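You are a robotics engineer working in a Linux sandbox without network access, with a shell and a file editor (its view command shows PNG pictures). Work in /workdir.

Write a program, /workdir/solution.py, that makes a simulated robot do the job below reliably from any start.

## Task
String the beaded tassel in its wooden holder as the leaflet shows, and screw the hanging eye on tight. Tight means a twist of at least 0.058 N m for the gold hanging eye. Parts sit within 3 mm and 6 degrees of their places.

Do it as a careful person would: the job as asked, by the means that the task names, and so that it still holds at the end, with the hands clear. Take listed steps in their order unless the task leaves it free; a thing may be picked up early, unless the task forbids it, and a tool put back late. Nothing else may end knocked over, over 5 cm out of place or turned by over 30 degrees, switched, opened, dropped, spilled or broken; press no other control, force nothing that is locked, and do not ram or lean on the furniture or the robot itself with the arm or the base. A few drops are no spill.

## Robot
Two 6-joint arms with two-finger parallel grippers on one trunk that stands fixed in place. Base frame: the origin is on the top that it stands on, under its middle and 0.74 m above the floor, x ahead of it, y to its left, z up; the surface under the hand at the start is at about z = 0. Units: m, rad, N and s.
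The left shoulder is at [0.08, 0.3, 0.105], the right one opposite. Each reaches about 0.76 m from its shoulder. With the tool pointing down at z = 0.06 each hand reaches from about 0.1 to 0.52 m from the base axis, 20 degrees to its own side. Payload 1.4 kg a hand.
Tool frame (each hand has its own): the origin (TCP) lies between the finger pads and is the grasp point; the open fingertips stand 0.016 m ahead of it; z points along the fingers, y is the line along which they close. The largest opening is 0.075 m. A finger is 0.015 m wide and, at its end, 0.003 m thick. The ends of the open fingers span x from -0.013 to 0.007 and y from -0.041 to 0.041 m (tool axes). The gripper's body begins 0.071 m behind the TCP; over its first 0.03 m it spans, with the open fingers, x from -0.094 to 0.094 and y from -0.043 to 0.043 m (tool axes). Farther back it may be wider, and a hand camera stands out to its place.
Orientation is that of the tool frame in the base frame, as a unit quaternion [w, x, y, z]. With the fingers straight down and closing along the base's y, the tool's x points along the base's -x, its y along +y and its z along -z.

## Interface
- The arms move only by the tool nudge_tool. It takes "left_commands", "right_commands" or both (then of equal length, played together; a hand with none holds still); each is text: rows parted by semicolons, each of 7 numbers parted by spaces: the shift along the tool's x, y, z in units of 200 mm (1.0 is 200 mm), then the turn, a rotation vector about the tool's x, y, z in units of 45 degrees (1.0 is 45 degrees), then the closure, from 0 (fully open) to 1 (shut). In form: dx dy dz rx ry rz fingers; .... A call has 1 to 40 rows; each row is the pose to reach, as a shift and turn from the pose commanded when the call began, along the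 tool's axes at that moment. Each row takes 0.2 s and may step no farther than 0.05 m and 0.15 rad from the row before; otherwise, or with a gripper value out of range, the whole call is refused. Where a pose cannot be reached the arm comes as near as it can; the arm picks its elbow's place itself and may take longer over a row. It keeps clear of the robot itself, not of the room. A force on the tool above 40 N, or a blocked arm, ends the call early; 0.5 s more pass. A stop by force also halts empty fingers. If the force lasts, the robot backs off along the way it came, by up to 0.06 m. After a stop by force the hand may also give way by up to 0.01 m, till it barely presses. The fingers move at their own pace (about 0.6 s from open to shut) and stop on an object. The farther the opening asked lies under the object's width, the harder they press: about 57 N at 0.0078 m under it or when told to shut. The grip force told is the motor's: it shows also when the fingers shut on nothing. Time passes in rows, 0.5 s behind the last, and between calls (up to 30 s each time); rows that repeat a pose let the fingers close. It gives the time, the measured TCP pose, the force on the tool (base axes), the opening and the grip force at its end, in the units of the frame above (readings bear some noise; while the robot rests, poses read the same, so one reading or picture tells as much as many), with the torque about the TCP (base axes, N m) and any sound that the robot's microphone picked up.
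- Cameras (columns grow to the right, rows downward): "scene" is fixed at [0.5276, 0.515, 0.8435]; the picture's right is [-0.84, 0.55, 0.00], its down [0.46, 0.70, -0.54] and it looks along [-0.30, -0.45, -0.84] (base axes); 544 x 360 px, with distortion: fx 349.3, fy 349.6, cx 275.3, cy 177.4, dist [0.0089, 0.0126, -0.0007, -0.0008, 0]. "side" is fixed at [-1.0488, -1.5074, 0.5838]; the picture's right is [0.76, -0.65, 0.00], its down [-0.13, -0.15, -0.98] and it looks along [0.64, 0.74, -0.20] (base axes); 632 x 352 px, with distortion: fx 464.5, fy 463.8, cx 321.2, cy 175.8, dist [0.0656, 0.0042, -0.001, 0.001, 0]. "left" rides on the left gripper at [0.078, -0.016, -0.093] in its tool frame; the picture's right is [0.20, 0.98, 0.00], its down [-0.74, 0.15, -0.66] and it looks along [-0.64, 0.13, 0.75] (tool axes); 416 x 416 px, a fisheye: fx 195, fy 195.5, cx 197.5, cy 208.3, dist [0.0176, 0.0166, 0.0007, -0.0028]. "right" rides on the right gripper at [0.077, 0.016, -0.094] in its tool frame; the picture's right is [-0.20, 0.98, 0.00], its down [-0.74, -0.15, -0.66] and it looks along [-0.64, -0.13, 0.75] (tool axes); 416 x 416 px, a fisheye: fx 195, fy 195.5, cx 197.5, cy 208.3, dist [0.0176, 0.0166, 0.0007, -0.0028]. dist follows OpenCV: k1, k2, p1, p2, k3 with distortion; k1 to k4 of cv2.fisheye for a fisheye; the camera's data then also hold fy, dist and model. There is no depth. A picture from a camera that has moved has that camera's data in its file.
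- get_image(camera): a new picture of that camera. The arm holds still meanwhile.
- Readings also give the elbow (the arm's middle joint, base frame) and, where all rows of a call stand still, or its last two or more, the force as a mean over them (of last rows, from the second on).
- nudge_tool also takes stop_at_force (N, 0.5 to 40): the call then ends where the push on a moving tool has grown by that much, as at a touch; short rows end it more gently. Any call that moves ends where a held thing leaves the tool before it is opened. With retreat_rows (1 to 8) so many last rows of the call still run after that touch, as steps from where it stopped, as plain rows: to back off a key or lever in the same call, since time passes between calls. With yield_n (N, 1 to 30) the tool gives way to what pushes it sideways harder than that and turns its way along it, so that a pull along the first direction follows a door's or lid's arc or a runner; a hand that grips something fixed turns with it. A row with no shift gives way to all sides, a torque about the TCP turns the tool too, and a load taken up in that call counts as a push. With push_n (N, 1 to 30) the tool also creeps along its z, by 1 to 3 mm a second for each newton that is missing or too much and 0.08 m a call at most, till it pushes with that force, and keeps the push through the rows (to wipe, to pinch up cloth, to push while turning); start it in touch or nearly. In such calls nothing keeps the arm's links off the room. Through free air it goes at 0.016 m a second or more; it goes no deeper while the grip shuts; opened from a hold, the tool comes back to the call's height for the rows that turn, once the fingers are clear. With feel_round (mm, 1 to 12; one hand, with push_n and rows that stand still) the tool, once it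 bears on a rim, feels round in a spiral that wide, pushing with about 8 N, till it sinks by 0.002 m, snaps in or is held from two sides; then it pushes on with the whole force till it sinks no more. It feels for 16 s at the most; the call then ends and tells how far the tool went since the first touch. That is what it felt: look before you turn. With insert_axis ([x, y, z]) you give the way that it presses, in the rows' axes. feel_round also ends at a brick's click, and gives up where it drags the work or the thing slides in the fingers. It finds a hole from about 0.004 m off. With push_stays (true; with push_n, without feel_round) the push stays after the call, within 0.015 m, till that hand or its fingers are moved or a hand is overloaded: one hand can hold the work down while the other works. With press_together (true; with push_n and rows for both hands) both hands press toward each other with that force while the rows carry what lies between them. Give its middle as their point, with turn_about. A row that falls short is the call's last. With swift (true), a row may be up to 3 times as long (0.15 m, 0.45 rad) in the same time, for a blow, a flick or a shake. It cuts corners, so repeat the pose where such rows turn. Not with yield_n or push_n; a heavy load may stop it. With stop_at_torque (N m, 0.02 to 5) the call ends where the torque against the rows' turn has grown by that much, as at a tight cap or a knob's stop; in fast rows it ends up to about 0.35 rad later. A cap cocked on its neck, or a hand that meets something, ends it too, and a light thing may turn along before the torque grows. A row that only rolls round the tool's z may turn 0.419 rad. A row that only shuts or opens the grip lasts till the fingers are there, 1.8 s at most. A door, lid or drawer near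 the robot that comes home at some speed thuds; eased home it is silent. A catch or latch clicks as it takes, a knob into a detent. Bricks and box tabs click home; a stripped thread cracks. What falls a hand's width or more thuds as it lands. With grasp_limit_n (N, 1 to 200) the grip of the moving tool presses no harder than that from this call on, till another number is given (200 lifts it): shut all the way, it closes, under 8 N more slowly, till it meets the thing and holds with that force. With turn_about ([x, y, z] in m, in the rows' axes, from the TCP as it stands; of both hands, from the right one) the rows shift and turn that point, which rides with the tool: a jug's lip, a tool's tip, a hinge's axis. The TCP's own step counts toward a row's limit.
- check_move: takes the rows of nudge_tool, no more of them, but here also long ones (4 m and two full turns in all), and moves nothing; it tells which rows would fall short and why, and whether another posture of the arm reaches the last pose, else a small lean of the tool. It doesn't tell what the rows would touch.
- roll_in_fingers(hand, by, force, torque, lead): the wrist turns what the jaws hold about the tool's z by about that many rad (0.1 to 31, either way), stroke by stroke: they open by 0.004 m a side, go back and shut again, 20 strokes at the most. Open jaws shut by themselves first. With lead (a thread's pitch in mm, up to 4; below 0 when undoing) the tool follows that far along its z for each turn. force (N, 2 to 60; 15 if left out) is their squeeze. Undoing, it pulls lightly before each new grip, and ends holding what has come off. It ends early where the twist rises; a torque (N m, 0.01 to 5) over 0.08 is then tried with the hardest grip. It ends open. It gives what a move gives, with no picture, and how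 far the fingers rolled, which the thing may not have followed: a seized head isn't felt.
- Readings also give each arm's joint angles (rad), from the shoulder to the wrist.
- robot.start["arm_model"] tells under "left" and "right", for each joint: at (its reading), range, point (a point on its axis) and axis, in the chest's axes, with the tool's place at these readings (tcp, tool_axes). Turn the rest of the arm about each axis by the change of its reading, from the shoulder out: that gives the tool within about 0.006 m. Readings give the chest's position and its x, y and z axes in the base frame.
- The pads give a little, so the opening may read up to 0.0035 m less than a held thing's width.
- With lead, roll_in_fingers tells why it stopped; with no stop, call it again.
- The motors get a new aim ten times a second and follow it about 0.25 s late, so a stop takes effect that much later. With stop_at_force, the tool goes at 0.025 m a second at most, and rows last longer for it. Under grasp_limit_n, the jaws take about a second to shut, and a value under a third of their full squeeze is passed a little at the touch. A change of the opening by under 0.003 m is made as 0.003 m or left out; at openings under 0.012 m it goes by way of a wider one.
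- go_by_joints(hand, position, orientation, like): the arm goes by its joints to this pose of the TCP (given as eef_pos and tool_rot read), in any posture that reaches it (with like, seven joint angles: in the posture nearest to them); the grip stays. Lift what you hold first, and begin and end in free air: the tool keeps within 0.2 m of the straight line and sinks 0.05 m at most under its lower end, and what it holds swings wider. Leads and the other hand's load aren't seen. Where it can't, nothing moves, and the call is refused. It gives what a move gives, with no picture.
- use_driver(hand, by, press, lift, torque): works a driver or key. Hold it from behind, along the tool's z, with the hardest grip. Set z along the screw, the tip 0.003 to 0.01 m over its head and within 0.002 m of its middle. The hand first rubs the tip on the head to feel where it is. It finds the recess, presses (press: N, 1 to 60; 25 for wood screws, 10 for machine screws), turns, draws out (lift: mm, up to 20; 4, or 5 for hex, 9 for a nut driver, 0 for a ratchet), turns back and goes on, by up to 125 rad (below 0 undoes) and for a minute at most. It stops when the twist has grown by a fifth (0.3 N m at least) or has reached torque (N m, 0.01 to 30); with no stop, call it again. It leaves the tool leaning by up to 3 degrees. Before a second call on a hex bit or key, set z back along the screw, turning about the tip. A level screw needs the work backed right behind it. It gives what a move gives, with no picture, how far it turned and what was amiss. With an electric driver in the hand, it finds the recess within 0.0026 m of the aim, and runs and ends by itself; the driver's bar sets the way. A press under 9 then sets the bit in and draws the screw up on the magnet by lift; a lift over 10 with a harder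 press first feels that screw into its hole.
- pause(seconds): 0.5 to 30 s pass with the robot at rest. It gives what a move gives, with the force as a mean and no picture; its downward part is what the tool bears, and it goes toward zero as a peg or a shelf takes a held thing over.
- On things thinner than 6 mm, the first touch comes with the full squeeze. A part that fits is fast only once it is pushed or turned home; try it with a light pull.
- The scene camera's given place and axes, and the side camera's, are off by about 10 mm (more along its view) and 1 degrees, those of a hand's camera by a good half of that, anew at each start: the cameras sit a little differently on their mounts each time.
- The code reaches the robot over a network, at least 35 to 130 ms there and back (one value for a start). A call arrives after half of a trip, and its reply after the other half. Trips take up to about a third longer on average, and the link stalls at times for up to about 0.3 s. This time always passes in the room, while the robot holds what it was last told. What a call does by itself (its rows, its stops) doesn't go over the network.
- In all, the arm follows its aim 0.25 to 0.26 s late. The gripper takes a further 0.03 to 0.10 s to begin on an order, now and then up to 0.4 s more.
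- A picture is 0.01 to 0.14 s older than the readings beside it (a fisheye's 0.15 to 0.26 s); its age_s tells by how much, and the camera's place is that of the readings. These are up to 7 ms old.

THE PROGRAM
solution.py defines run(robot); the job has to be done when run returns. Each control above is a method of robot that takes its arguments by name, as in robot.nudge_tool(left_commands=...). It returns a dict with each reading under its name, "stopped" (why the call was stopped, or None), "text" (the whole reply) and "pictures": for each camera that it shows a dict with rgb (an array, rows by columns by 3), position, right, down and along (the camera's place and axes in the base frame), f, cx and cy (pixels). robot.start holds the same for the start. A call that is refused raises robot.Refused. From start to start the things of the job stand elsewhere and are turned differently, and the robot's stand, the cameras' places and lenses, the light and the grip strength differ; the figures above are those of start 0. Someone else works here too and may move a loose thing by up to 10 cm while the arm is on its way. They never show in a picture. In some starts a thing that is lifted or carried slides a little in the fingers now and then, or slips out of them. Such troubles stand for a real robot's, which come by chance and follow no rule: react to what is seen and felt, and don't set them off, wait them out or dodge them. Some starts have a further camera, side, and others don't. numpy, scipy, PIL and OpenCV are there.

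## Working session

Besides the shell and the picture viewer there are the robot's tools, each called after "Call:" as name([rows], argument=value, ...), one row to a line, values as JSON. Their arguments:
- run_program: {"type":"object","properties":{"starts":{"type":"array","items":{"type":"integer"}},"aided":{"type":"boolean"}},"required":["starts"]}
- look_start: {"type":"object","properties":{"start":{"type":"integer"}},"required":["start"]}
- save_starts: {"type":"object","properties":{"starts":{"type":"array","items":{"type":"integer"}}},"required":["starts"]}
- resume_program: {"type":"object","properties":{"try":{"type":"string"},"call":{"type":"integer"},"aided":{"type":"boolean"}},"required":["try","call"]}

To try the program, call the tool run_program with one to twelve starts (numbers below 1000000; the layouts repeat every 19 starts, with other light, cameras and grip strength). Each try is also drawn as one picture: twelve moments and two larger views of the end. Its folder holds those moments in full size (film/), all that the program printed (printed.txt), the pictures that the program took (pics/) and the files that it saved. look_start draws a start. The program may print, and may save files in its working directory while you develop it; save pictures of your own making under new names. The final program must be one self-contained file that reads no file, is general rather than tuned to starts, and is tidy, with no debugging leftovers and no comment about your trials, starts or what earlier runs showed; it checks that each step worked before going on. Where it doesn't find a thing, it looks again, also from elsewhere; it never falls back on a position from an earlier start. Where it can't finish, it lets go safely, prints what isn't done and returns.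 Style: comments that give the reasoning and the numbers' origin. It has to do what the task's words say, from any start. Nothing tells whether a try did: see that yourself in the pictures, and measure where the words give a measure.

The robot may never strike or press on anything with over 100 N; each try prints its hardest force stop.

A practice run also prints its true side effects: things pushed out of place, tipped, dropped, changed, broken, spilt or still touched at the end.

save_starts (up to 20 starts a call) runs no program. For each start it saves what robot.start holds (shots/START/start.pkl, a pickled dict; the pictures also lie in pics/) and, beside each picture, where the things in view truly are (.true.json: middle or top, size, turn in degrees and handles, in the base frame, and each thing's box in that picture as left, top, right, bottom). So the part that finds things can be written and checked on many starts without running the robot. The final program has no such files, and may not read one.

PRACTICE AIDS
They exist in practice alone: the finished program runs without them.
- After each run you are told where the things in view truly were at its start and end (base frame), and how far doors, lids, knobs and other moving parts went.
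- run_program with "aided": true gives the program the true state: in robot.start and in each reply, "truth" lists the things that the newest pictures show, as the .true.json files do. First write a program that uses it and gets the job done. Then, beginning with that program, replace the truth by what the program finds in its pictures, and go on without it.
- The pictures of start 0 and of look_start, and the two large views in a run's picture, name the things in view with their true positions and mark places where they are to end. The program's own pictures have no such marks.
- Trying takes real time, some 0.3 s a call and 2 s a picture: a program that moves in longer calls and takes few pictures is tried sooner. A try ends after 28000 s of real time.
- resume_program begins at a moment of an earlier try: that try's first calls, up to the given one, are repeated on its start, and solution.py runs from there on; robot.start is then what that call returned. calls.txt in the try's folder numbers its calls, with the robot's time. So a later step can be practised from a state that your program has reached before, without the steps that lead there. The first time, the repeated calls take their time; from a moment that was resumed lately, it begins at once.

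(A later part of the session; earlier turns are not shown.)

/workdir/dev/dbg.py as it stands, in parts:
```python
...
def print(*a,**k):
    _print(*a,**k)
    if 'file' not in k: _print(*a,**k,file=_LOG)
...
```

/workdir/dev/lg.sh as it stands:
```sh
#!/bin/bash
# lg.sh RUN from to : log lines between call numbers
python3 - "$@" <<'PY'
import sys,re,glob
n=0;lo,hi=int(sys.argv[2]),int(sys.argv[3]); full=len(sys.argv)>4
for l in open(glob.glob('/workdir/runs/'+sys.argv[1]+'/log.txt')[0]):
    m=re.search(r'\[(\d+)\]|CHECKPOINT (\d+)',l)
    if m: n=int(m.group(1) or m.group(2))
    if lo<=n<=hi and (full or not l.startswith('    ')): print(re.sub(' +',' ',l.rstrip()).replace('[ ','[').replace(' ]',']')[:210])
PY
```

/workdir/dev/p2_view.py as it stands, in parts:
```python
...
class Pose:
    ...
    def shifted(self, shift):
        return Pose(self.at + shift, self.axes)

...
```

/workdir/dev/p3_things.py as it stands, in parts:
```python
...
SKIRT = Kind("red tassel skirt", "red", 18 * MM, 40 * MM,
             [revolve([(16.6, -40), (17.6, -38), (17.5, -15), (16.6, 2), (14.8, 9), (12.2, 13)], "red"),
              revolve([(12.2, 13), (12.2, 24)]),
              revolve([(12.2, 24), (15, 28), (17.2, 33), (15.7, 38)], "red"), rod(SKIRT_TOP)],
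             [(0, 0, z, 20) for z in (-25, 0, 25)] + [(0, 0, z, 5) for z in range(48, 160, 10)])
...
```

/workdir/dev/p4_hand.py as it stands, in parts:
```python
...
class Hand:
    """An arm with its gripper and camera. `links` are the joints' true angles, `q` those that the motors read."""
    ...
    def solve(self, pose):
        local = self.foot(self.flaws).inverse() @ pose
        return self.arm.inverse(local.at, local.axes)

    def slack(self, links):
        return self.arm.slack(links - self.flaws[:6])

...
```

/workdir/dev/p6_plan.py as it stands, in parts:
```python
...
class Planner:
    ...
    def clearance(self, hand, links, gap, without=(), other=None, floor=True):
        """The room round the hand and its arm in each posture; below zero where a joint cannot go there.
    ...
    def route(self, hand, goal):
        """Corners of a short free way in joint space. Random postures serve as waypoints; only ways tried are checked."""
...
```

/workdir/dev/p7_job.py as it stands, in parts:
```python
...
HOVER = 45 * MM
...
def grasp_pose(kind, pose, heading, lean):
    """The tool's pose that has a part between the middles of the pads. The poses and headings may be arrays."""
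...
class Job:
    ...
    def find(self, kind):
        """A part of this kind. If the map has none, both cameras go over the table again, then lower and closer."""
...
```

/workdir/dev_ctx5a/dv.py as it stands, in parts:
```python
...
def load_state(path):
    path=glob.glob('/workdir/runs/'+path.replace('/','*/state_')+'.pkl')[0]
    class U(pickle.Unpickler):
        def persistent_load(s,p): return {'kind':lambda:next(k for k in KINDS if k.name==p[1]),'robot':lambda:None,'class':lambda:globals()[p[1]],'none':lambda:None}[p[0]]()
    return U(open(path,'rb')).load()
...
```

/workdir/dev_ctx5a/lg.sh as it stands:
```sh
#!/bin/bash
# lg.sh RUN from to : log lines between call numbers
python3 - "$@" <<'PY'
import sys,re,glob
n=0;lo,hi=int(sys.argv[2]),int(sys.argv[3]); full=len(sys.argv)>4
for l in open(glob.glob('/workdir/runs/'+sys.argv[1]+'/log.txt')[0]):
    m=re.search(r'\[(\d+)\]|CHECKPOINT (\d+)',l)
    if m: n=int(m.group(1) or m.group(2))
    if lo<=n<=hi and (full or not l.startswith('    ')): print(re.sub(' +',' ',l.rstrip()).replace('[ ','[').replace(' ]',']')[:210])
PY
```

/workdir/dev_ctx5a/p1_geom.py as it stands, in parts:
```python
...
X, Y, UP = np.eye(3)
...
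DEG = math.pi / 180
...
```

```bash
cd /workdir/dev; cat p1_geom.py p2_view.py
```

```text
import contextlib
import functools
import itertools
import math
from dataclasses import dataclass, field

import cv2
import numpy as np
from scipy.sparse.csgraph import dijkstra
from scipy.spatial import ConvexHull
from scipy.spatial.transform import Rotation

X, Y, UP = np.eye(3)
MM = 0.001
DEG = math.pi / 180


# ---------------------------------------------------------------- geometry

def unit(v):
    v = np.asarray(v, float)
    return v / np.maximum(np.linalg.norm(v, axis=-1, keepdims=True), 1e-12)


def length(v):
    return np.linalg.norm(v, axis=-1)


def turn(vector):
    """Rotation matrices of rotation vectors."""
    vector = np.asarray(vector, float)
    return Rotation.from_rotvec(vector.reshape(-1, 3)).as_matrix().reshape(vector.shape + (3,))


def about(axis, angle):
    return turn(np.multiply.outer(angle, axis))


def turn_vector(matrix):
    return Rotation.from_matrix(matrix).as_rotvec()


def turn_onto(a, b):
    """The shortest rotation that takes direction a to direction b."""
    axis = np.cross(a, b)
    return turn(unit(axis) * math.atan2(length(axis), np.dot(a, b)))


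def apply(matrix, vector):
    return np.einsum("...ij,...j->...i", matrix, vector)


def wrap(angle):
    return (angle + math.pi) % (2 * math.pi) - math.pi


def bearing(v):
    return np.arctan2(v[..., 1], v[..., 0])


def level(heading):
    return np.stack([np.cos(heading), np.sin(heading), np.zeros_like(heading)], -1)


def tool_axes(heading, lean):
    """Fingers down, then leaned to point toward the heading. The jaws close level and the camera is behind."""
    return about(UP, heading) @ about(-Y, lean) @ np.diag([-1.0, 1.0, -1.0])


class Kinematics:
    """One arm in closed form: a base turn, three pitch joints in one plane, a side swing and a roll."""
    JOINTS = [0, 1, 3, 4, 5, 6]  # the third of the seven readings belongs to no joint

    def __init__(self, model, chest):
        at, point, axis = (np.array(model[key]) for key in ("at", "point", "axis"))
        point = point + chest
        wrist = point[6] + axis[6] * ((point[5] - point[6]) @ axis[6])
        self.tcp, self.axes = np.array(model["tcp"]) + chest, np.array(model["tool_axes"]).T
        self.range = np.array(model["range"])[self.JOINTS]
        self.side = np.sign(axis[0][2])
        self.base = np.array([*point[0][:2], point[1][2]])
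        self.offset = length(point[1] - self.base)
        self.upper, self.fore = length(point[3] - point[1]), length(point[4] - point[3])
        self.crank = at[1] + at[3] - math.acos((point[4] - point[3])[2] / self.fore)
        self.link = length(wrist - point[4])
        self.hand = (self.tcp - wrist) @ self.axes

    def chain(self, q):
        """Shoulder, elbow, forearm's end, wrist and TCP, and the tool's axes."""
        yaw, pitch = self.side * q[..., 0], q[..., 1] + q[..., 2] + q[..., 3]
        out = level(yaw)
        points = [self.base + self.offset * out]
        for size, angle in ((self.upper, q[..., 1]), (self.fore, q[..., 1] + q[..., 2] - self.crank),
                            (self.link, pitch)):
            points.append(points[-1] + size * (np.sin(angle)[..., None] * out + np.cos(angle)[..., None] * UP))
        axes = (about(UP, yaw) @ about(Y, pitch) @ about(X, self.side * (q[..., 4] - math.pi / 2))
                @ about(UP, self.side * q[..., 5]))
        return np.stack(points + [points[-1] + axes @ self.hand], -2), axes

    def forward(self, q):
        points, axes = self.chain(q)
        return points[..., -1, :], axes

    def inverse(self, tcp, axes):
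        """Joint angles with the elbow up; the elbow's is NaN where the arm is too short."""
        wrist = tcp - axes @ self.hand - self.base
        yaw = bearing(wrist)
        local = about(-UP, yaw) @ axes
        x, z = local[..., 0], local[..., 2]
        pitch = np.arctan2(z[..., 0], z[..., 2]) % (2 * math.pi)
        out = length(wrist[..., :2]) - self.offset - self.link * np.sin(pitch)
        up = wrist[..., 2] - self.link * np.cos(pitch)
        cos = (out ** 2 + up ** 2 - self.upper ** 2 - self.fore ** 2) / (2 * self.upper * self.fore)
        bend = np.arccos(np.clip(cos, -1, 1))
        lift = np.arctan2(out, up) - np.arctan2(self.fore * np.sin(bend), self.upper + self.fore * np.cos(bend))
        elbow = np.where(abs(cos) <= 1, bend + self.crank, np.nan)
        unrolled = np.stack([np.cos(pitch), 0 * pitch, -np.sin(pitch)], -1)
        roll = np.arctan2((np.cross(unrolled, x) * z).sum(-1), (unrolled * x).sum(-1))
        swing = math.pi / 2 - self.side * np.arcsin(np.clip(z[..., 1], -1, 1))
        return np.stack([self.side * yaw, lift, elbow, pitch - lift - elbow, swing, self.side * roll], -1)

    def slack(self, q):
        """The least room (rad) to a joint's limit, or to an elbow within 0.35 rad of straight."""
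        room = np.minimum(q - self.range[:, 0], self.range[:, 1] - q).min(-1)
        return np.nan_to_num(np.minimum(room, q[..., 2] - self.crank - 0.35), nan=-1.0)

    def jacobian(self, q, point):
        """Shift and turn, per radian of each joint, of a point given in the tool's axes."""
        tcp, axes = self.forward(q[..., None, :] + 1e-5 * np.eye(7, 6))
        spot = tcp + axes @ point
        spin = (axes[..., :6, :, :] - axes[..., 6:, :, :]) @ np.swapaxes(axes[..., 6:, :, :], -1, -2)
        rows = np.concatenate([spot[..., :6, :] - spot[..., 6:, :], spin[..., [2, 0, 1], [1, 2, 0]]], -1)
        return np.swapaxes(rows, -1, -2) / 1e-5


# ---------------------------------------------------------------- pictures

# Weights on red, green and blue, each taken relative to the table's. Those of the four hues add up to zero,
# so shadows, paper and the grey fingers vanish in them.
TINTS = {"gold": (0.5, 0.5, -1), "red": (1, -0.5, -0.5), "green": (-1, 1, 0), "wood": (1, 0, -1),
         "white": (1 / 3, 1 / 3, 1 / 3), "black": (-1 / 3, -1 / 3, -1 / 3)}
LENS_CIRCLE = 222  # px from the middle of a fisheye picture; it is black farther out


class Piece:
    """A convex piece of a thing: the hull of some points. An edge between two `cut` points is no real edge."""

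    def __init__(self, points, tint=None, cut=None):
        self.points, self.tint = np.asarray(points, float), tint
        self.cut = np.zeros(len(self.points), bool) if cut is None else np.asarray(cut)

    def faces(self):
        return np.unique(ConvexHull(self.points).equations.round(6), axis=0)

    def raised(self, height):
        return Piece(self.points + height * UP, self.tint, self.cut)

    def bounds(self):
        """The faces, and planes that touch the edges and corners from 26 directions."""
        normals = unit([way for way in itertools.product((-1, 0, 1), repeat=3) if any(way)])
        return np.vstack([self.faces, np.column_stack([normals, -(normals @ self.points.T).max(1)])])

    def distance(self, points):
        """The distance from the piece, or a little less; below zero inside."""
        return (points @ self.bounds[:, :3].T + self.bounds[:, 3]).max(-1)

    def blocks(self, eye, points, margin):
        """Whether the lines of sight to the points pass within the margin of the piece."""
        start = self.faces[:, :3] @ eye + self.faces[:, 3] - margin
        rate = (points - eye) @ self.faces[:, :3].T
        cross = -start / np.where(abs(rate) < 1e-12, 1e-12, rate)
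        return np.where(rate < 0, cross, 0).max(-1) < np.minimum(np.where(rate < 0, 1, cross).min(-1), 1)


def revolve(profile, tint=None, count=48):
    """A turned piece from its (radius, height) pairs in mm."""
    ring = level(np.arange(count) * 2 * math.pi / count)
    return Piece(np.concatenate([(radius * ring + height * UP) * MM for radius, height in profile]), tint)


def block(*layers, tint=None):
    """A piece through rectangles (z, x from, x to, y from, y to) in mm."""
    return Piece([[x * MM, y * MM, z * MM] for z, *span in layers for x in span[:2] for y in span[2:]], tint)


@dataclass
class Pose:
    at: np.ndarray
    axes: np.ndarray = field(default_factory=lambda: np.eye(3))

    def __call__(self, points):
        return np.asarray(points) @ self.axes.T + self.at

    def __matmul__(self, other):
        return Pose(self(other.at), self.axes @ other.axes)

    def local(self, points):
        return (points - self.at) @ self.axes

    def inverse(self):
        return Pose(-self.at @ self.axes, self.axes.T)

    def shifted(self, shift):
        return Pose(self.at + shift, self.axes)

    @property
    def lying(self):
        return abs(self.axes[2, 2]) < 0.5


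@dataclass
class Fit:
    pose: Pose
    support: float  # the share of the visible outline that lies on an edge in the picture
    seen: float  # the share of the outline that is not hidden
    spread: np.ndarray  # covariance of the shift and the turn

    def spread_at(self, point):
        rates = np.hstack([np.eye(3), np.cross(np.eye(3), self.pose.axes @ point).T])
        return rates @ self.spread @ rates.T


class View:
    """A picture with its camera. Colours are relative to the table's, which cancels light and colour cast."""

    def __init__(self, picture):
        axes = np.array([picture["right"], picture["down"], picture["along"]]).T
        self.camera = Pose(np.array(picture["position"], float), Rotation.from_matrix(axes).as_matrix())
        self.focal = np.array([picture["f"], picture.get("fy", picture["f"])])
        self.middle = np.array([picture["cx"], picture["cy"]])
        self.fisheye = picture.get("model") == "fisheye"
        self.terms = np.array(picture.get("dist", (0, 0)))[:4 if self.fisheye else 2]
        self.blockers = []  # (pose, pieces) of the hands
        rgb = picture["rgb"].astype(np.float32)
        self.size = np.array(rgb.shape[1::-1])
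        self.image = rgb / self.table_colour(rgb)

    def table_colour(self, rgb):
        # The middle of the table is in front of the leaflet and short of the next bench at every stand.
        pixels = np.mgrid[0:self.size[0]:4, 0:self.size[1] // (2 if self.fisheye else 1):4].reshape(2, -1).T
        spots, colours = self.on_level(pixels, 0.0), rgb[pixels[:, 1], pixels[:, 0]]
        lit = self.inside(pixels) & (colours.min(1) > 45)
        table = lit & (abs(spots[:, 0] - 0.22) < 0.22) & (abs(spots[:, 1]) < 0.42)
        return np.median(colours[table if table.sum() > 100 else lit], axis=0)

    def stretch(self, radius):
        return 1 + sum(term * radius ** (2 * k + 2) for k, term in enumerate(self.terms))

    def project(self, points):
        local = self.camera.local(points)
        side = np.maximum(length(local[..., :2]), 1e-12)
        angle = np.minimum(np.arctan2(side, local[..., 2]), 1.5)
        radius = angle if self.fisheye else np.tan(angle)
        return local[..., :2] * (radius * self.stretch(radius) / side)[..., None] * self.focal + self.middle

    def rays(self, pixels):
        flat = (pixels - self.middle) / self.focal
        radius = length(flat)
        for _ in range(5):
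            radius = length(flat) / self.stretch(radius)
        angle = (radius if self.fisheye else np.arctan(radius))[..., None]
        return np.concatenate([unit(flat) * np.sin(angle), np.cos(angle)], -1) @ self.camera.axes.T

    def on_level(self, pixels, height):
        rays = self.rays(pixels)
        return self.camera.at + rays * ((height - self.camera.at[2]) / np.minimum(rays[..., 2:], -1e-3))

    def inside(self, pixels):
        framed = ((pixels > 2) & (pixels < self.size - 3)).all(-1)
        return framed & (length(pixels - self.middle) < LENS_CIRCLE) if self.fisheye else framed

    def visible(self, points, margin=1.0 * MM):
        clear = self.inside(self.project(points))
        for pose, pieces in self.blockers:
            for piece in pieces:
                clear &= ~piece.blocks(pose.local(self.camera.at), pose.local(points), margin)
        return clear

    def sample(self, plane, pixels):
        grid = np.float32(pixels).reshape(len(pixels), -1, 2)
        values = cv2.remap(plane, grid, None, cv2.INTER_CUBIC, borderMode=cv2.BORDER_REPLICATE)
        return values.reshape(pixels.shape[:-1] + plane.shape[2:])

    def outline(self, shape, pose):
        """Points on a thing's outline (in its own frame), their outward normals in the picture and their tints."""
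        sight = unit(pose(np.mean([piece.points.mean(0) for piece in shape], 0)) - self.camera.at)
        frame = turn_onto(UP, sight)

        def flatten(points):
            local = (pose(points) - self.camera.at) @ frame
            return local[:, :2] / np.maximum(local[:, 2:], 1e-3) * self.focal[0]

        flats = [flatten(piece.points) for piece in shape]
        hulls = [cv2.convexHull(np.float32(flat), returnPoints=False).ravel() for flat in flats]
        points, along, tints = [], [], []
        for piece, flat, hull in zip(shape, flats, hulls):
            ring = np.append(hull, hull[0])
            run = np.append(0, np.cumsum(length(np.diff(flat[ring], axis=0))))
            count = int(np.clip(run[-1] / 2, 24, 140))  # a point every second pixel
            steps = (np.arange(count) + 0.5) * run[-1] / count
            k = np.searchsorted(run, steps) - 1
            edge = piece.points[ring[k + 1]] - piece.points[ring[k]]
            spots = piece.points[ring[k]] + edge * ((steps - run[k]) / (run[k + 1] - run[k]))[:, None]
            keep = ~(piece.cut[ring[k]] & piece.cut[ring[k + 1]]) & (piece.tint is not None)
            for other, other_flat, other_hull in zip(shape, flats, hulls):
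                if other is not piece:
                    corners = other_flat[other_hull]
                    inward = unit(np.roll(corners, -1, 0) - corners)[:, ::-1] * (-1, 1)
                    keep &= ((flatten(spots)[:, None] - corners) * inward).sum(-1).min(1) < -1
            points.append(spots[keep])
            along.append(unit(edge[keep]))
            tints += [piece.tint] * keep.sum()
        points = np.concatenate(points)
        step = unit(self.project(pose(points + 1e-4 * np.concatenate(along))) - self.project(pose(points)))
        return points, step[:, ::-1] * (1, -1), np.array(tints)

    @staticmethod
    def fall(change, tints):
        """How much of each outline point's tint there is in a change of colour."""
        fall = (change * np.array([TINTS[tint] for tint in tints])).sum(-1)
        # In shade, or before paper, a white bead is the darker one.
        return np.where(tints == "white", np.hypot(fall, 2 * change @ TINTS["wood"]), fall)

    def edges(self, pixels, normals, tints, reach):
        """How far along each normal the steepest fall of the tint lies (px), and whether it is a real edge."""
        steps = np.arange(-reach - 1, reach + 1.01, 0.5)
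        lines = pixels + steps[:, None, None] * normals
        profile = sum(self.sample(self.image, lines + k * normals[:, ::-1] * (0.8, -0.8)) for k in (-1, 0, 1)) / 3
        fall = self.fall(profile[:-4] - profile[4:], tints)
        top = fall[1:-1].argmax(0) + 1
        before, peak, after = (fall[top + k, np.arange(len(top))] for k in (-1, 0, 1))
        real = (peak > before) & (peak > after) & (peak > 0.03)
        for tint in set(tints):
            real[tints == tint] &= peak[tints == tint] > 0.3 * np.percentile((peak * real)[tints == tint], 75)
        return steps[top + 2] + 0.25 * (before - after) / np.where(real, before - 2 * peak + after, -1), real

    def search(self, shape, guess, spread):
        """The shift across the line of sight, of up to 2.5 spreads, that puts most of the outline on edges."""
        points, normals, tints = self.outline(shape, guess)
        clear = np.flatnonzero(self.visible(guess(points)))
        if len(clear) < 6:
            return np.zeros(3)
        clear = clear[::len(clear) // 150 + 1]
        spots, normals = guess(points[clear]), normals[clear]
        sight = spots.mean(0) - self.camera.at
        steps = np.arange(-2.5 * spread, 2.5 * spread, 1.5 * length(sight) / self.focal[0])
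        shifts = np.stack(np.meshgrid(steps, steps, [0.0]), -1).reshape(-1, 3) @ turn_onto(UP, unit(sight)).T
        pixels = self.project(spots + shifts[:, None])
        change = self.sample(self.image, pixels - 1.5 * normals) - self.sample(self.image, pixels + 1.5 * normals)
        score = np.tanh(self.fall(change, tints[clear]) / 0.3).mean(1)
        return shifts[(score * (1 - 0.03 * (length(shifts) / spread) ** 2)).argmax()]

    def fit(self, shape, guess, shift, tilt, reaches=None):
        """Lay a thing's outline on the picture's edges. shift and tilt: how far the guess may be off, per axis.
        reaches: how far (px) each round looks for edges; without them a search comes first."""
        # A seventh unknown lets blur widen or narrow the whole outline by a fifth of a pixel or so.
        prior = np.diag(np.concatenate([np.ones(3) * shift, np.ones(3) * tilt, [0.2]]) ** -2.0)
        total = np.zeros(7)
        if reaches is None:
            total[:3], reaches = self.search(shape, guess, np.max(shift)), (5, 4, 3, 2, 2)
        pose = guess.shifted(total[:3])
        for reach in reaches:
            points, normals, tints = self.outline(shape, pose)
            clear = self.visible(pose(points))
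            if clear.sum() < 6:
                return Fit(guess, 0.0, 0.0, np.linalg.inv(prior)[:6, :6])
            spots, normals, tints = pose(points[clear]), normals[clear], tints[clear]
            pixels = self.project(spots)
            offset, firm = self.edges(pixels, normals, tints, reach)
            slide = np.stack([((self.project(spots + 1e-5 * e) - pixels) * normals).sum(1) / 1e-5
                              for e in np.eye(3)], -1)
            rates = np.column_stack([slide, np.cross(spots - pose.at, slide), np.ones(len(spots))])
            offset -= total[6]
            step = np.zeros(7)
            for scale in (reach, reach / 2, 0.8, 0.5, 0.5):
                # Neighbouring points share their noise, so each counts as good to half a pixel only.
                weight = firm / (1 + ((offset - rates @ step) / scale) ** 2) / 0.5 ** 2
                knowledge = rates.T * weight @ rates + prior
                step = np.linalg.solve(knowledge, rates.T * weight @ offset - prior @ total)
            total += step
            pose = Pose(guess.at + total[:3], turn(total[3:6]) @ guess.axes)
        support = (firm * (abs(offset - rates @ step) < 0.8)).mean()
        return Fit(pose, support, clear.mean(), np.linalg.inv(knowledge)[:6, :6])
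```

Call:
run_program(starts=[1,2,3,4,5,6], aided=true)

```text
start 1: the program ran to its end; ended at 278 s after 160 calls; force stops 0; side effects: none; picture: runs/039_start1/film.png
truly, at the start (base frame, m): red tassel skirt middle [0.204, 0.149, 0.099], turned 77.0 degrees; gold bell cap middle [0.464, 0.253, 0.008], turned -82.0 degrees; red cord mould middle [0.218, -0.098, 0.012], turned 6.0 degrees; gold spacer ring middle [0.31, 0.288, 0.005], turned 31.0 degrees; green bead middle [0.396, 0.053, 0.011], turned -106.0 degrees; gold spacer ring middle [0.351, 0.47, 0.005], turned -4.0 degrees; white bead middle [0.305, -0.039, 0.009], turned -142.0 degrees; black bead middle [0.361, 0.337, 0.008], turned 24.0 degrees; gold hanging eye middle [0.369, -0.096, 0.009], turned 115.0 degrees; beaded tassel leaflet middle [0.621, 0.148, 0.133], turned -85.0 degrees
truly, at the end (base frame, m): red tassel skirt middle [0.204, 0.149, 0.099], turned 77.0 degrees; gold bell cap middle [0.464, 0.253, 0.008], turned -82.0 degrees; red cord mould middle [0.218, -0.098, 0.012], turned 6.0 degrees; gold spacer ring middle [0.31, 0.288, 0.005], turned 31.0 degrees; green bead middle [0.396, 0.053, 0.011], turned -106.0 degrees; gold spacer ring middle [0.351, 0.47, 0.005], turned -4.0 degrees; white bead middle [0.305, -0.039, 0.009], turned -142.0 degrees; black bead middle [0.361, 0.337, 0.008], turned 24.0 degrees; gold hanging eye middle [0.369, -0.096, 0.009], turned 115.0 degrees; beaded tassel leaflet middle [0.621, 0.148, 0.133], turned -85.0 degrees
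SETBACK [54] there is no way to the red tassel skirt
SETBACK [80] there is no way to the red tassel skirt
SETBACK [106] there is no way to the red tassel skirt
SETBACK [132] there is no way to the red tassel skirt
SETBACK [158] there is no way to the red tassel skirt
GAVE UP

start 2: the program ran to its end; ended at 646 s after 449 calls; force stops 0; side effects: none; picture: runs/039_start2/film.png
truly, at the start (base frame, m): red tassel skirt middle [0.184, -0.166, 0.099], turned -102.0 degrees; gold bell cap middle [0.36, 0.017, 0.008], turned -75.0 degrees; red cord mould middle [0.355, -0.077, 0.012], turned -47.0 degrees; gold spacer ring middle [0.167, -0.007, 0.005], turned -70.0 degrees; green bead middle [0.196, 0.201, 0.011], turned 154.0 degrees; gold spacer ring middle [0.335, 0.122, 0.005], turned 23.0 degrees; white bead middle [0.342, -0.143, 0.009], turned 173.0 degrees; black bead middle [0.419, 0.229, 0.008], turned 168.0 degrees; gold hanging eye middle [0.165, -0.075, 0.009], turned 6.0 degrees; beaded tassel leaflet middle [0.528, -0.027, 0.133], turned -93.0 degrees
truly, at the end (base frame, m): red tassel skirt middle [0.184, -0.166, 0.099], turned -101.0 degrees; gold bell cap middle [0.36, 0.017, 0.008], turned -75.0 degrees; red cord mould middle [0.355, -0.077, 0.012], turned -47.0 degrees; gold spacer ring middle [0.167, -0.007, 0.005], turned -70.0 degrees; green bead middle [0.196, 0.201, 0.011], turned 154.0 degrees; gold spacer ring middle [0.335, 0.122, 0.005], turned 23.0 degrees; white bead middle [0.342, -0.143, 0.009], turned 173.0 degrees; black bead middle [0.419, 0.229, 0.008], turned 168.0 degrees; gold hanging eye middle [0.165, -0.075, 0.009], turned 6.0 degrees; beaded tassel leaflet middle [0.528, -0.027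, 0.133], turned -93.0 degrees
SETBACK [119] there is no way to the red tassel skirt
SETBACK [201] there is no way to the red tassel skirt
SETBACK [283] there is no way to the red tassel skirt
SETBACK [365] there is no way to the red tassel skirt
SETBACK [447] there is no way to the red tassel skirt
GAVE UP

start 3: the program ran to its end; ended at 295 s after 160 calls; force stops 0; side effects: none; picture: runs/039_start3/film.png
truly, at the start (base frame, m): red tassel skirt middle [0.234, 0.039, 0.099], turned -72.0 degrees; gold bell cap middle [0.318, 0.077, 0.008], turned -23.0 degrees; red cord mould middle [0.467, 0.021, 0.012], turned 167.0 degrees; gold spacer ring middle [0.363, -0.305, 0.005], turned 135.0 degrees; green bead middle [0.291, -0.216, 0.011], turned 116.0 degrees; gold spacer ring middle [0.141, 0.104, 0.005], turned -139.0 degrees; white bead middle [0.248, -0.113, 0.009], turned 59.0 degrees; black bead middle [0.176, 0.16, 0.008], turned 9.0 degrees; gold hanging eye middle [0.403, -0.189, 0.009], turned -119.0 degrees; beaded tassel leaflet middle [0.648, -0.071, 0.133], turned -91.0 degrees
truly, at the end (base frame, m): red tassel skirt middle [0.234, 0.039, 0.099], turned -72.0 degrees; gold bell cap middle [0.318, 0.077, 0.008], turned -23.0 degrees; red cord mould middle [0.467, 0.021, 0.012], turned 167.0 degrees; gold spacer ring middle [0.363, -0.305, 0.005], turned 135.0 degrees; green bead middle [0.291, -0.216, 0.011], turned 116.0 degrees; gold spacer ring middle [0.141, 0.104, 0.005], turned -139.0 degrees; white bead middle [0.248, -0.113, 0.009], turned 59.0 degrees; black bead middle [0.176, 0.16, 0.008], turned 9.0 degrees; gold hanging eye middle [0.403, -0.189, 0.009], turned -119.0 degrees
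SETBACK [54] there is no way to the red tassel skirt
SETBACK [80] there is no way to the red tassel skirt
SETBACK [106] there is no way to the red tassel skirt
SETBACK [132] there is no way to the red tassel skirt
SETBACK [158] there is no way to the red tassel skirt
GAVE UP

start 4: the program ran to its end; ended at 243 s after 160 calls; force stops 0; side effects: none; picture: runs/039_start4/film.png
truly, at the start (base frame, m): red tassel skirt middle [0.437, -0.162, 0.099], turned 138.0 degrees; gold bell cap middle [0.254, 0.146, 0.008], turned 66.0 degrees; red cord mould middle [0.15, -0.049, 0.012], turned 171.0 degrees; gold spacer ring middle [0.393, -0.301, 0.005], turned -31.0 degrees; green bead middle [0.313, 0.254, 0.011], turned 133.0 degrees; gold spacer ring middle [0.333, 0.17, 0.005], turned 31.0 degrees; white bead middle [0.366, -0.24, 0.009], turned -1.0 degrees; black bead middle [0.178, 0.258, 0.008], turned -153.0 degrees; gold hanging eye middle [0.398, -0.094, 0.009], turned -76.0 degrees; beaded tassel leaflet middle [0.646, -0.051, 0.133], turned -90.0 degrees
truly, at the end (base frame, m): red tassel skirt middle [0.437, -0.162, 0.099], turned 138.0 degrees; gold bell cap middle [0.254, 0.146, 0.008], turned 66.0 degrees; red cord mould middle [0.15, -0.049, 0.012], turned 171.0 degrees; gold spacer ring middle [0.393, -0.301, 0.005], turned -31.0 degrees; green bead middle [0.313, 0.254, 0.011], turned 133.0 degrees; gold spacer ring middle [0.333, 0.17, 0.005], turned 31.0 degrees; white bead middle [0.366, -0.24, 0.009], turned -1.0 degrees; black bead middle [0.178, 0.258, 0.008], turned -153.0 degrees; gold hanging eye middle [0.398, -0.094, 0.009], turned -76.0 degrees
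SETBACK [54] there is no way to the red tassel skirt
SETBACK [80] there is no way to the red tassel skirt
SETBACK [106] there is no way to the red tassel skirt
SETBACK [132] there is no way to the red tassel skirt
SETBACK [158] there is no way to the red tassel skirt
GAVE UP

start 5: the program ran to its end; ended at 229 s after 160 calls; force stops 0; side effects: none; picture: runs/039_start5/film.png
truly, at the start (base frame, m): red tassel skirt middle [0.399, 0.217, 0.099], turned 129.0 degrees; gold bell cap middle [0.371, -0.137, 0.008], turned -166.0 degrees; red cord mould middle [0.093, -0.154, 0.012], turned -34.0 degrees; gold spacer ring middle [0.238, -0.272, 0.005], turned -168.0 degrees; green bead middle [0.249, -0.06, 0.011], turned 8.0 degrees; gold spacer ring middle [0.232, 0.112, 0.005], turned -47.0 degrees; white bead middle [0.24, -0.134, 0.009], turned -167.0 degrees; black bead middle [0.503, 0.339, 0.008], turned 63.0 degrees; gold hanging eye middle [0.414, 0.003, 0.009], turned 170.0 degrees; beaded tassel leaflet middle [0.603, 0.041, 0.133], turned -102.0 degrees
truly, at the end (base frame, m): red tassel skirt middle [0.399, 0.217, 0.099], turned 129.0 degrees; gold bell cap middle [0.371, -0.137, 0.008], turned -166.0 degrees; red cord mould middle [0.093, -0.154, 0.012], turned -34.0 degrees; gold spacer ring middle [0.238, -0.272, 0.005], turned -168.0 degrees; green bead middle [0.249, -0.06, 0.011], turned 8.0 degrees; gold spacer ring middle [0.232, 0.112, 0.005], turned -47.0 degrees; white bead middle [0.24, -0.134, 0.009], turned -167.0 degrees; black bead middle [0.503, 0.339, 0.008], turned 63.0 degrees; gold hanging eye middle [0.414, 0.003, 0.009], turned 170.0 degrees
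SETBACK [54] there is no way to the red tassel skirt
SETBACK [80] there is no way to the red tassel skirt
SETBACK [106] there is no way to the red tassel skirt
SETBACK [132] there is no way to the red tassel skirt
SETBACK [158] there is no way to the red tassel skirt
GAVE UP

start 6: the program ran to its end; ended at 279 s after 160 calls; force stops 0; side effects: none; picture: runs/039_start6/film.png
truly, at the start (base frame, m): red tassel skirt middle [0.368, -0.008, 0.099], turned 8.0 degrees; gold bell cap middle [0.088, 0.069, 0.008], turned -179.0 degrees; red cord mould middle [0.326, -0.122, 0.012], turned 7.0 degrees; gold spacer ring middle [0.247, 0.178, 0.005], turned -180.0 degrees; green bead middle [0.401, 0.125, 0.011], turned 27.0 degrees; gold spacer ring middle [0.432, 0.438, 0.005], turned 158.0 degrees; white bead middle [0.484, -0.02, 0.009], turned 43.0 degrees; black bead middle [0.263, 0.073, 0.008], turned -79.0 degrees; gold hanging eye middle [0.178, -0.162, 0.009], turned 66.0 degrees; beaded tassel leaflet middle [0.582, 0.284, 0.133], turned -88.0 degrees
truly, at the end (base frame, m): red tassel skirt middle [0.368, -0.008, 0.099], turned 8.0 degrees; gold bell cap middle [0.088, 0.069, 0.008], turned -179.0 degrees; red cord mould middle [0.326, -0.122, 0.012], turned 7.0 degrees; gold spacer ring middle [0.247, 0.178, 0.005], turned -180.0 degrees; green bead middle [0.401, 0.125, 0.011], turned 27.0 degrees; gold spacer ring middle [0.432, 0.438, 0.005], turned 158.0 degrees; white bead middle [0.484, -0.02, 0.009], turned 43.0 degrees; black bead middle [0.263, 0.073, 0.008], turned -79.0 degrees; gold hanging eye middle [0.178, -0.162, 0.009], turned 66.0 degrees; beaded tassel leaflet middle [0.582, 0.284, 0.133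], turned -88.0 degrees
SETBACK [54] there is no way to the red tassel skirt
SETBACK [80] there is no way to the red tassel skirt
SETBACK [106] there is no way to the red tassel skirt
SETBACK [132] there is no way to the red tassel skirt
SETBACK [158] there is no way to the red tassel skirt
GAVE UP
```

```bash
cd /workdir/dev; ./lg.sh 039_start1 0 80 f | cut -c1-400; grep OBJECTION ../runs/039_start*/log.txt | cut -c1-420
```

```text
 wooden holder n=7 w=5.9 [313.12 149.53]
 red tassel skirt n=5 w=2.5 [199.3 149.67] [-4.7 0.67]
 red cord mould n=6 w=3.8 [210.87 -98.67] [-7.13 -0.67]
 gold bell cap n=6 w=2.4 [461.55 250.98] [-2.45 -2.02]
 gold spacer ring n=5 w=2.0 [308.15 287.79] [-1.85 -0.21]
 green bead n=9 w=3.2 [391.21 50.44] [-4.79 -2.56]
 gold hanging eye n=8 w=2.4 [354.92 -101.96] [-5.3 -2.33]
 black bead n=6 w=2.0 [359.41 335.73] [-1.59 -1.27]
 white bead n=8 w=1.7 [298.94 -40.16] [-6.06 -1.16]
 gold spacer ring n=4 w=1.3 [351.01 469.25] [0.01 -0.75]
 red cord mould n=1 w=0.3 [231.4 209.09] [13.4 307.09]
 white bead n=1 w=0.1 [72.86 -112.74] [-232.14 -73.74]
CHECKPOINT 30 t=76
red tassel skirt left cost 0.06 heading -40 lean 20 [199.3 149.67 40.]
 no route left 0 0
red tassel skirt left cost 0.14 heading -50 lean 15 [199.3 149.67 40.]
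 no route left 0 0
red tassel skirt left cost 0.14 heading -60 lean 20 [199.3 149.67 40.]
 no route left 0 0
red tassel skirt left cost 0.21 heading -30 lean 15 [199.3 149.67 40.]
 no route left 0 0
red tassel skirt left cost 0.23 heading -20 lean 20 [199.3 149.67 40.]
 no route left 0 0
red tassel skirt left cost 0.24 heading -50 lean 30 [199.3 149.67 40.]
 no route left 0 0
red tassel skirt left cost 0.29 heading -70 lean 15 [199.3 149.67 40.]
 no route left 0 0
red tassel skirt right cost 0.30 heading 70 lean 35 [199.3 149.67 40.]
 no route right 0 0
SETBACK [54] there is no way to the red tassel skirt
red tassel skirt left cost 0.06 heading -40 lean 20 [199.3 149.67 40.]
 no route left 0 0
red tassel skirt left cost 0.14 heading -50 lean 15 [199.3 149.67 40.]
 no route left 0 0
red tassel skirt left cost 0.14 heading -60 lean 20 [199.3 149.67 40.]
 no route left 0 0
red tassel skirt left cost 0.21 heading -30 lean 15 [199.3 149.67 40.]
 no route left 0 0
red tassel skirt left cost 0.23 heading -20 lean 20 [199.3 149.67 40.]
 no route left 0 0
red tassel skirt left cost 0.24 heading -50 lean 30 [199.3 149.67 40.]
 no route left 0 0
red tassel skirt left cost 0.29 heading -70 lean 15 [199.3 149.67 40.]
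 no route left 0 0
red tassel skirt right cost 0.30 heading 70 lean 35 [199.3 149.67 40.]
 no route right 0 0
SETBACK [80] there is no way to the red tassel skirt
red tassel skirt left cost 0.06 heading -40 lean 20 [199.3 149.67 40.]
 no route left 0 0
red tassel skirt left cost 0.14 heading -50 lean 15 [199.3 149.67 40.]
 no route left 0 0
red tassel skirt left cost 0.14 heading -60 lean 20 [199.3 149.67 40.]
 no route left 0 0
red tassel skirt left cost 0.21 heading -30 lean 15 [199.3 149.67 40.]
 no route left 0 0
red tassel skirt left cost 0.23 heading -20 lean 20 [199.3 149.67 40.]
 no route left 0 0
red tassel skirt left cost 0.24 heading -50 lean 30 [199.3 149.67 40.]
 no route left 0 0
red tassel skirt left cost 0.29 heading -70 lean 15 [199.3 149.67 40.]
 no route left 0 0
red tassel skirt right cost 0.30 heading 70 lean 35 [199.3 149.67 40.]
 no route right 0 0
```

```bash
cd /workdir/dev; cat dv.py; diff <(cat ../dev_ctx5a/p6_plan.py) p6_plan.py
```

```text
import glob,json,pickle,os,sys
for _f in sorted(glob.glob('/workdir/dev/p[0-9]_*.py')): exec(compile(open(_f).read(),_f,'exec'))
from cam import sheet,crop,plot
from PIL import Image
from scipy.optimize import least_squares
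np.set_printoptions(precision=2,suppress=True,linewidth=190)
def pic(path):
    path=path[:-4] if path.endswith('.png') else path
    d=json.load(open(path+'.json')); d['rgb']=np.array(Image.open(path+'.png').convert('RGB')); return d
def show(v,items,centre=None,half=40,scale=5,gain=130):
    """items: list of (shape,pose) or arrays of points"""
    im=(np.clip(v.image*gain/255,0,1)**0.8*255).astype(np.uint8)
    if centre is None: centre=v.project(items[0][1].at)
    elif len(centre)==3: centre=v.project(np.array(centre))
    out=crop(im,centre[0],centre[1],half,scale); cols=[(0,255,255),(255,0,255),(0,255,0),(255,128,0)]
    for k,it in enumerate(items):
        if isinstance(it,tuple):
            sh=[Piece(p.points,p.tint or 'black',p.cut) for p in it[0]]
            P=it[1](v.outline(sh,it[1])[0])
        else: P=np.atleast_2d(it)
        if not len(P): continue
        vis=v.visible(P)
        for u,ok in zip((v.project(P)-centre+half)*scale-0.5,vis):
            if abs(u).max()<5000: cv2.circle(out,tuple(np.round(u*4).astype(int)),4 if ok else 0,cols[k%4] if ok else (255,255,0),-1,cv2.LINE_AA,2)
    return out
def load_run(run):
    d=pickle.load(open(glob.glob(f'/workdir/runs/{run}*/log.pkl')[0],'rb')); return d
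import types,time
def replay(run,nominal=True):
    """hands and views of a logged run"""
    d=load_run(run); rb=types.SimpleNamespace(start=d['start']); H={h:Hand(rb,h) for h in('left','right')}; H['left'].other,H['right'].other=H['right'],H['left']; views=[]
    for e in d['log']:
        h=H[e['cam']]; o=h.other; h.q,h.play,h.gap,o.q,o.play,o.gap=(e[k] for k in('q','play','gap','oq','oplay','ogap')); h.mount=Pose(*e['mount'])
        if not nominal: h.flaws,o.flaws=e['flaws'],e['oflaws']
        rb.get_image=lambda camera:{'pictures':{camera:e['pic']}}; v=h.look(); v.e=e; v.n=e['n']; v.tool=h.tool; views.append(v)
    return d,list(H.values()),views
def report(T,scene):
    for th in scene.things:
        if th.gone: continue
        c=[t for t in T if t['name']==th.kind.name]; off=th.pose([0,0,0.009]) if th.kind is EYE else th.pose.at
        e=min(((off-t['centre'])[:2]*1e3 for t in c),key=length) if c else th.pose.at[:2]*1e3
        print('  %s n%d w%.1f %s'%(th.kind.name.split()[-1 if 'bead' not in th.kind.name else 0],len(th.sightings),th.worth,np.round(e,1)),end=';')
    print()
def load_state(path):
    path=glob.glob('/workdir/runs/'+path.replace('/','*/state_')+'.pkl')[0]
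    class U(pickle.Unpickler):
        def persistent_load(s,p): return {'kind':lambda:next(k for k in KINDS if k.name==p[1]),'robot':lambda:None,'class':lambda:globals()[p[1]],'none':lambda:None}[p[0]]()
    return U(open(path,'rb')).load()
say=print
39c39,40
<         fine = hand.slack(links) > 0.045  # friction makes the command lead by up to 0.04 rad
---
>         slack = hand.slack(links) - 0.045  # friction makes the command lead by up to 0.04 rad
>         fine = slack > -0.2
54a56
>         rooms.append(np.where(slack < 0, 0.1 * slack, np.inf)[fine, None])  # graded, so that the way out shows
71a74,75
>         if not hand.accepts(goal):
>             return None
77c81
<             checked = set()
---
>             checked, objections = set(), 0
80c84
<                 if np.isinf(distance[0]):
---
>                 if np.isinf(distance[0]) or objections > 10:
90c94
<                     if hand.allowed(np.vstack([between(*nodes[list(leg)]) for leg in legs])):
---
>                     if not hand.objection(np.vstack([between(*nodes[list(leg)]) for leg in legs])):
91a96
>                     objections += 1
```

```bash
cd /workdir/dev; cat > /tmp/t.py <<'E'
from dv import *
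job=load_state('039_start1/30')
h=job.hands[0]; th=job.find(SKIRT)
low=grasp_pose(SKIRT,th.pose,-40*DEG,20*DEG); goal=h.solve(low.shifted(HOVER*UP))
print(h.links/DEG,goal/DEG,h.gap)
L=np.linspace(h.links,goal,12)
print(job.planner.clearance(h,L,h.gap,other=h.other.links)*1e3)
print(job.planner.clearance(h,L,h.gap)*1e3)
print(h.slack(L))
E
PYTHONPATH=. python3 /tmp/t.py; tail -30 ../runs/039_start1/calls.txt | head -12 | cut -c1-200
```

```text
131 232.2 s nudge_tool
132 232.3 s check_move
133 237.2 s nudge_tool
134 238.9 s nudge_tool
135 239.1 s check_move
136 240.7 s nudge_tool
137 240.8 s check_move
138 243.9 s check_move
139 245.1 s nudge_tool
140 245.2 s check_move
141 249.4 s check_move
142 250.7 s nudge_toolTraceback (most recent call last):
  File "/tmp/t.py", line 1, in <module>
    from dv import *
  File "/workdir/dev/dv.py", line 2, in <module>
    for _f in sorted(glob.glob('/workdir/dev/p[0-9]_*.py')): exec(compile(open(_f).read(),_f,'exec'))
                                                             ~~~~^^^^^^^^^^^^^^^^^^^^^^^^^^^^^^^^^^^^
  File "/workdir/dev/p1_geom.py", line 7, in <module>
    import cv2
ModuleNotFoundError: No module named 'cv2'
```

```bash
cd /workdir/dev; echo $PYTHONPATH; cp /tmp/t.py t_x.py; python3 t_x.py
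```

```text
[ -9.74 -20.61  84.44  75.49  91.41  -0.45] [ 45.96 -22.23 112.28  70.7   91.18   5.91] 0.0751
[106.21 106.16 106.11 106.06  96.41  76.66  56.06  34.8   12.65  -3.16  14.59  27.47]
[106.21 106.16 106.11 106.06  96.41  76.66  56.06  34.8   12.65  -3.16  14.59  27.47]
[0.23 0.23 0.24 0.25 0.26 0.26 0.27 0.28 0.29 0.29 0.3  0.31]
```

```bash
cd /workdir/dev; cat >> t_x.py <<'E'
Hand.objection=lambda s,p:''
t=time.time(); print(job.planner.route(h,goal),time.time()-t)
h.gap=0.03
print(job.planner.clearance(h,L,h.gap)*1e3)
t=time.time(); print(job.planner.route(h,goal),time.time()-t)
E
python3 t_x.py; sed -n 28,45p ../runs/039_start1/calls.txt
```

```text
[ -9.74 -20.61  84.44  75.49  91.41  -0.45] [ 45.96 -22.23 112.28  70.7   91.18   5.91] 0.0751
[106.21 106.16 106.11 106.06  96.41  76.66  56.06  34.8   12.65  -3.16  14.59  27.47]
[106.21 106.16 106.11 106.06  96.41  76.66  56.06  34.8   12.65  -3.16  14.59  27.47]
[0.23 0.23 0.24 0.25 0.26 0.26 0.27 0.28 0.29 0.29 0.3  0.31]
[array([ 0.44, -0.43,  1.45,  1.23,  1.59,  0.42]), array([ 0.8 , -0.39,  1.96,  1.23,  1.59,  0.1 ])] 0.41339635848999023
[106.21 106.16 106.11 106.06 106.01  89.65  69.05  47.79  26.58   7.82  -7.91  10.  ]
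None 3.386138916015625
28 70.0 s nudge_tool
29 70.1 s get_image
30 75.6 s nudge_tool
31 77.2 s check_move
32 78.9 s nudge_tool
33 79.0 s check_move
34 82.2 s check_move
35 83.4 s nudge_tool
36 83.6 s check_move
37 86.3 s check_move
38 87.5 s nudge_tool
39 87.7 s check_move
40 89.8 s check_move
41 91.1 s nudge_tool
42 91.2 s check_move
43 93.8 s check_move
44 95.0 s nudge_tool
45 95.2 s check_move
```

```bash
cd /workdir/dev; grep -n "def pick" -A48 ../dev_ctx5a/p7_job.py; grep -n "def opening" -A3 ../dev_ctx5a/p7_job.py
```

```text
202:    def pick(self, kind):
203-        """Take a part from the table, and return the hand that has it."""
204-        for _ in range(6):
205-            thing = self.find(kind)
206-            hand, heading, lean = self.hover(thing)
207-            if thing not in self.watch(hand, thing):
208-                say('  not seen', thing.worth)  #D
209-                thing.gone = True
210-                continue
211-            seen = thing.sightings[-1].on_table()
212-            if thing.lying:
213-                heading += wrap(2 * (bearing(seen.axes[:, 2]) - heading)) / 2
214-            if kind is not EYE:
215-                seen.axes = table_axes(heading, thing.lying)
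216-            goal = grasp_pose(kind, seen.at, heading, lean)
217-            if self.planner.clearance(hand, hand.solve(goal)[None], hand.gap, [thing], floor=False)[0] < 0:
218-                say('  crowded')  #D
219-                continue  # the picture has shown something new beside it
220-            hand.move(goal.shifted(7 * MM * UP))
221-            hand.home_in(0 * UP, goal.at, 1 * MM)  # on the table the fingertips would stick
222-            miss = hand.move(goal, 0.003, free=False)
223-            hand.grip(0, 200 if kind is SKIRT else GRIP)  # the skirt would swing about a light pinch on its rod
224-            thing.gone = True
225-            width = 3 * MM if kind is SKIRT else 2 * kind.radius
226-            say('  seen-map', (seen.at - thing.pose.at) / MM, 'miss', miss / MM, hand.force, 'gap', hand.gap / MM)  #D
227-            if abs(hand.gap - width) > min(0.5 * width, 3.5 * MM):
228-                hand.grip(opening(kind))
229-                hand.shift(HOVER * UP)
230-                self.watch(hand)
231-                continue
232-            hand.load = Load(kind, hand.tool.inverse() @ seen, thing.lying, hand.gap)
233-            hand.shift((60 * MM if kind is SKIRT else HOVER) * UP)
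234-            self.check_load(hand)
235-            return hand
236-        raise Setback(f"the {kind.name} could not be taken")
237-
238-    def check_load(self, hand):
239-        """Look how the load lies in the fingers, and follow it if it has slid down or swung about the pads."""
240-        view, tool, load = hand.look(), hand.tool, hand.load
241-        was = tool @ load.pose
242-        fit = view.fit(load.kind.shape, was, 3 * MM, 2 * DEG)
243-        say('   load [%d] %.2f/%.2f' % (view.n, fit.support, fit.seen), (fit.pose.at - was.at) / MM, 'gap %.1f' % ((hand.gap - load.width) / MM), tr(self.robot, load.kind, tool.at), 'expected', was.at / MM)  #D
244-        if load.kind is SKIRT and (fit.support < 0.7 or length(fit.pose.at - was.at) > 5 * MM):
245-            pads = Pose(tool([-2 * MM, 0, 8 * MM]))
246-            guesses = [pads @ Pose(np.zeros(3), about(tool.axes[:, 1], swing)) @ pads.inverse() @ was.shifted(-slide * UP)
247-                       for slide, swing in zip(*grid(np.arange(0, 80, 10) * MM, np.arange(-18, 19, 6) * DEG))]
248-            fit = max((view.fit(SKIRT.shape, guess, 3 * MM, 2 * DEG, (7, 4, 2)) for guess in guesses),
249-                      key=lambda fit: fit.support)
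250-            say('   slid %.2f/%.2f' % (fit.support, fit.seen), (fit.pose.at - was.at) / MM, fit.pose.axes[:2, 2] / DEG)  #D
53:def opening(kind):
54-    return 30 * MM if kind is SKIRT else 2 * kind.radius + 18 * MM
55-
56-
```

```bash
cd /workdir/dev; grep -n "def hover" -A22 ../dev_ctx5a/p7_job.py; grep -n "def grasp_pose" -A12 ../dev_ctx5a/p7_job.py; grep -n "def grasps" -A20 ../dev_ctx5a/p7_job.py
```

```text
184:    def hover(self, thing):
185-        """Bring the best hand above a part. Returns the hand with its heading and lean."""
186-        grasps = self.grasps(thing)
187-        for _ in range(8):
188-            if not grasps:
189-                break
190-            cost, hand, heading, lean = grasps[0]
191-            say(thing.kind.name, hand.name, 'cost %.2f heading %.0f lean %.0f' % (cost, heading / DEG, lean / DEG))  #D
192-            self.make_way(hand.other)
193-            hand.grip(opening(thing.kind))
194-            above = grasp_pose(thing.kind, thing.pose.at, heading, lean).shifted(HOVER * UP)
195-            if self.planner.travel(hand, [hand.solve(above)]) is not None:
196-                return hand, heading, lean
197-            grasps = [grasp for grasp in grasps if grasp[1] is not hand
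198-                      or abs(wrap(grasp[2] - heading)) + abs(grasp[3] - lean) > 12 * DEG]
199-        thing.gone = thing.worth < 1  # a doubtful sighting in an awkward place is likely to be something else
200-        raise Setback(f"there is no way to the {thing.kind.name}")
201-
202-    def pick(self, kind):
203-        """Take a part from the table, and return the hand that has it."""
204-        for _ in range(6):
205-            thing = self.find(kind)
206-            hand, heading, lean = self.hover(thing)
25:def grasp_pose(kind, at, heading, lean):
26-    """The tool's pose that has a part between the middles of the pads. Place and heading may be arrays."""
27-    axes = tool_axes(heading, lean)
28-    if kind is SKIRT:
29-        return Pose(at + 0.112 * UP - axes @ np.array([-2, 0, 8]) * MM, axes)
30-    # The tips reach 7 mm under the part's middle, or nearly to the table. A pad's middle line runs 21 degrees
31-    # off the tool's z, from the middle of the tip.
32-    under = min(7 * MM, at[..., 2].min() - 0.7 * MM)
33-    corner = 5.4 * MM * abs(math.sin(lean))
34-    back = (under - corner) / math.cos(lean - 21 * DEG) * np.array([math.sin(21 * DEG), 0, math.cos(21 * DEG)])
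35-    return Pose(at - axes @ (np.array([0.6, 0, 16]) * MM - back), axes)
36-
37-
170:    def grasps(self, thing):
171-        """Ways to take a part, the best first: (cost, hand, heading, lean). From 10 on, it cannot be delivered so."""
172-        found, kind, at = [], thing.kind, thing.pose.at
173-        headings = bearing(thing.pose.axes[:, 2]) + np.array([0, math.pi]) if thing.lying else HEADINGS
174-        for hand, lean in itertools.product(self.hands, np.arange(-25, 46, 5) * DEG):
175-            cost = self.reach(hand, grasp_pose(kind, at, headings, lean), opening(kind), [thing])
176-            if np.isfinite(cost).any():
177-                onward = np.full(len(cost), self.onward(hand, kind, at, lean, thing.lying))
178-                if kind is EYE:
179-                    onward[1:] = 10  # its ring has to point away from the camera
180-                cost += onward + abs(lean - best_lean(thing.lying))
181-                found += [(cost[k], hand, headings[k], lean) for k in np.flatnonzero(np.isfinite(cost))]
182-        return sorted(found, key=lambda grasp: grasp[0])
183-
184-    def hover(self, thing):
185-        """Bring the best hand above a part. Returns the hand with its heading and lean."""
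186-        grasps = self.grasps(thing)
187-        for _ in range(8):
188-            if not grasps:
189-                break
190-            cost, hand, heading, lean = grasps[0]
```

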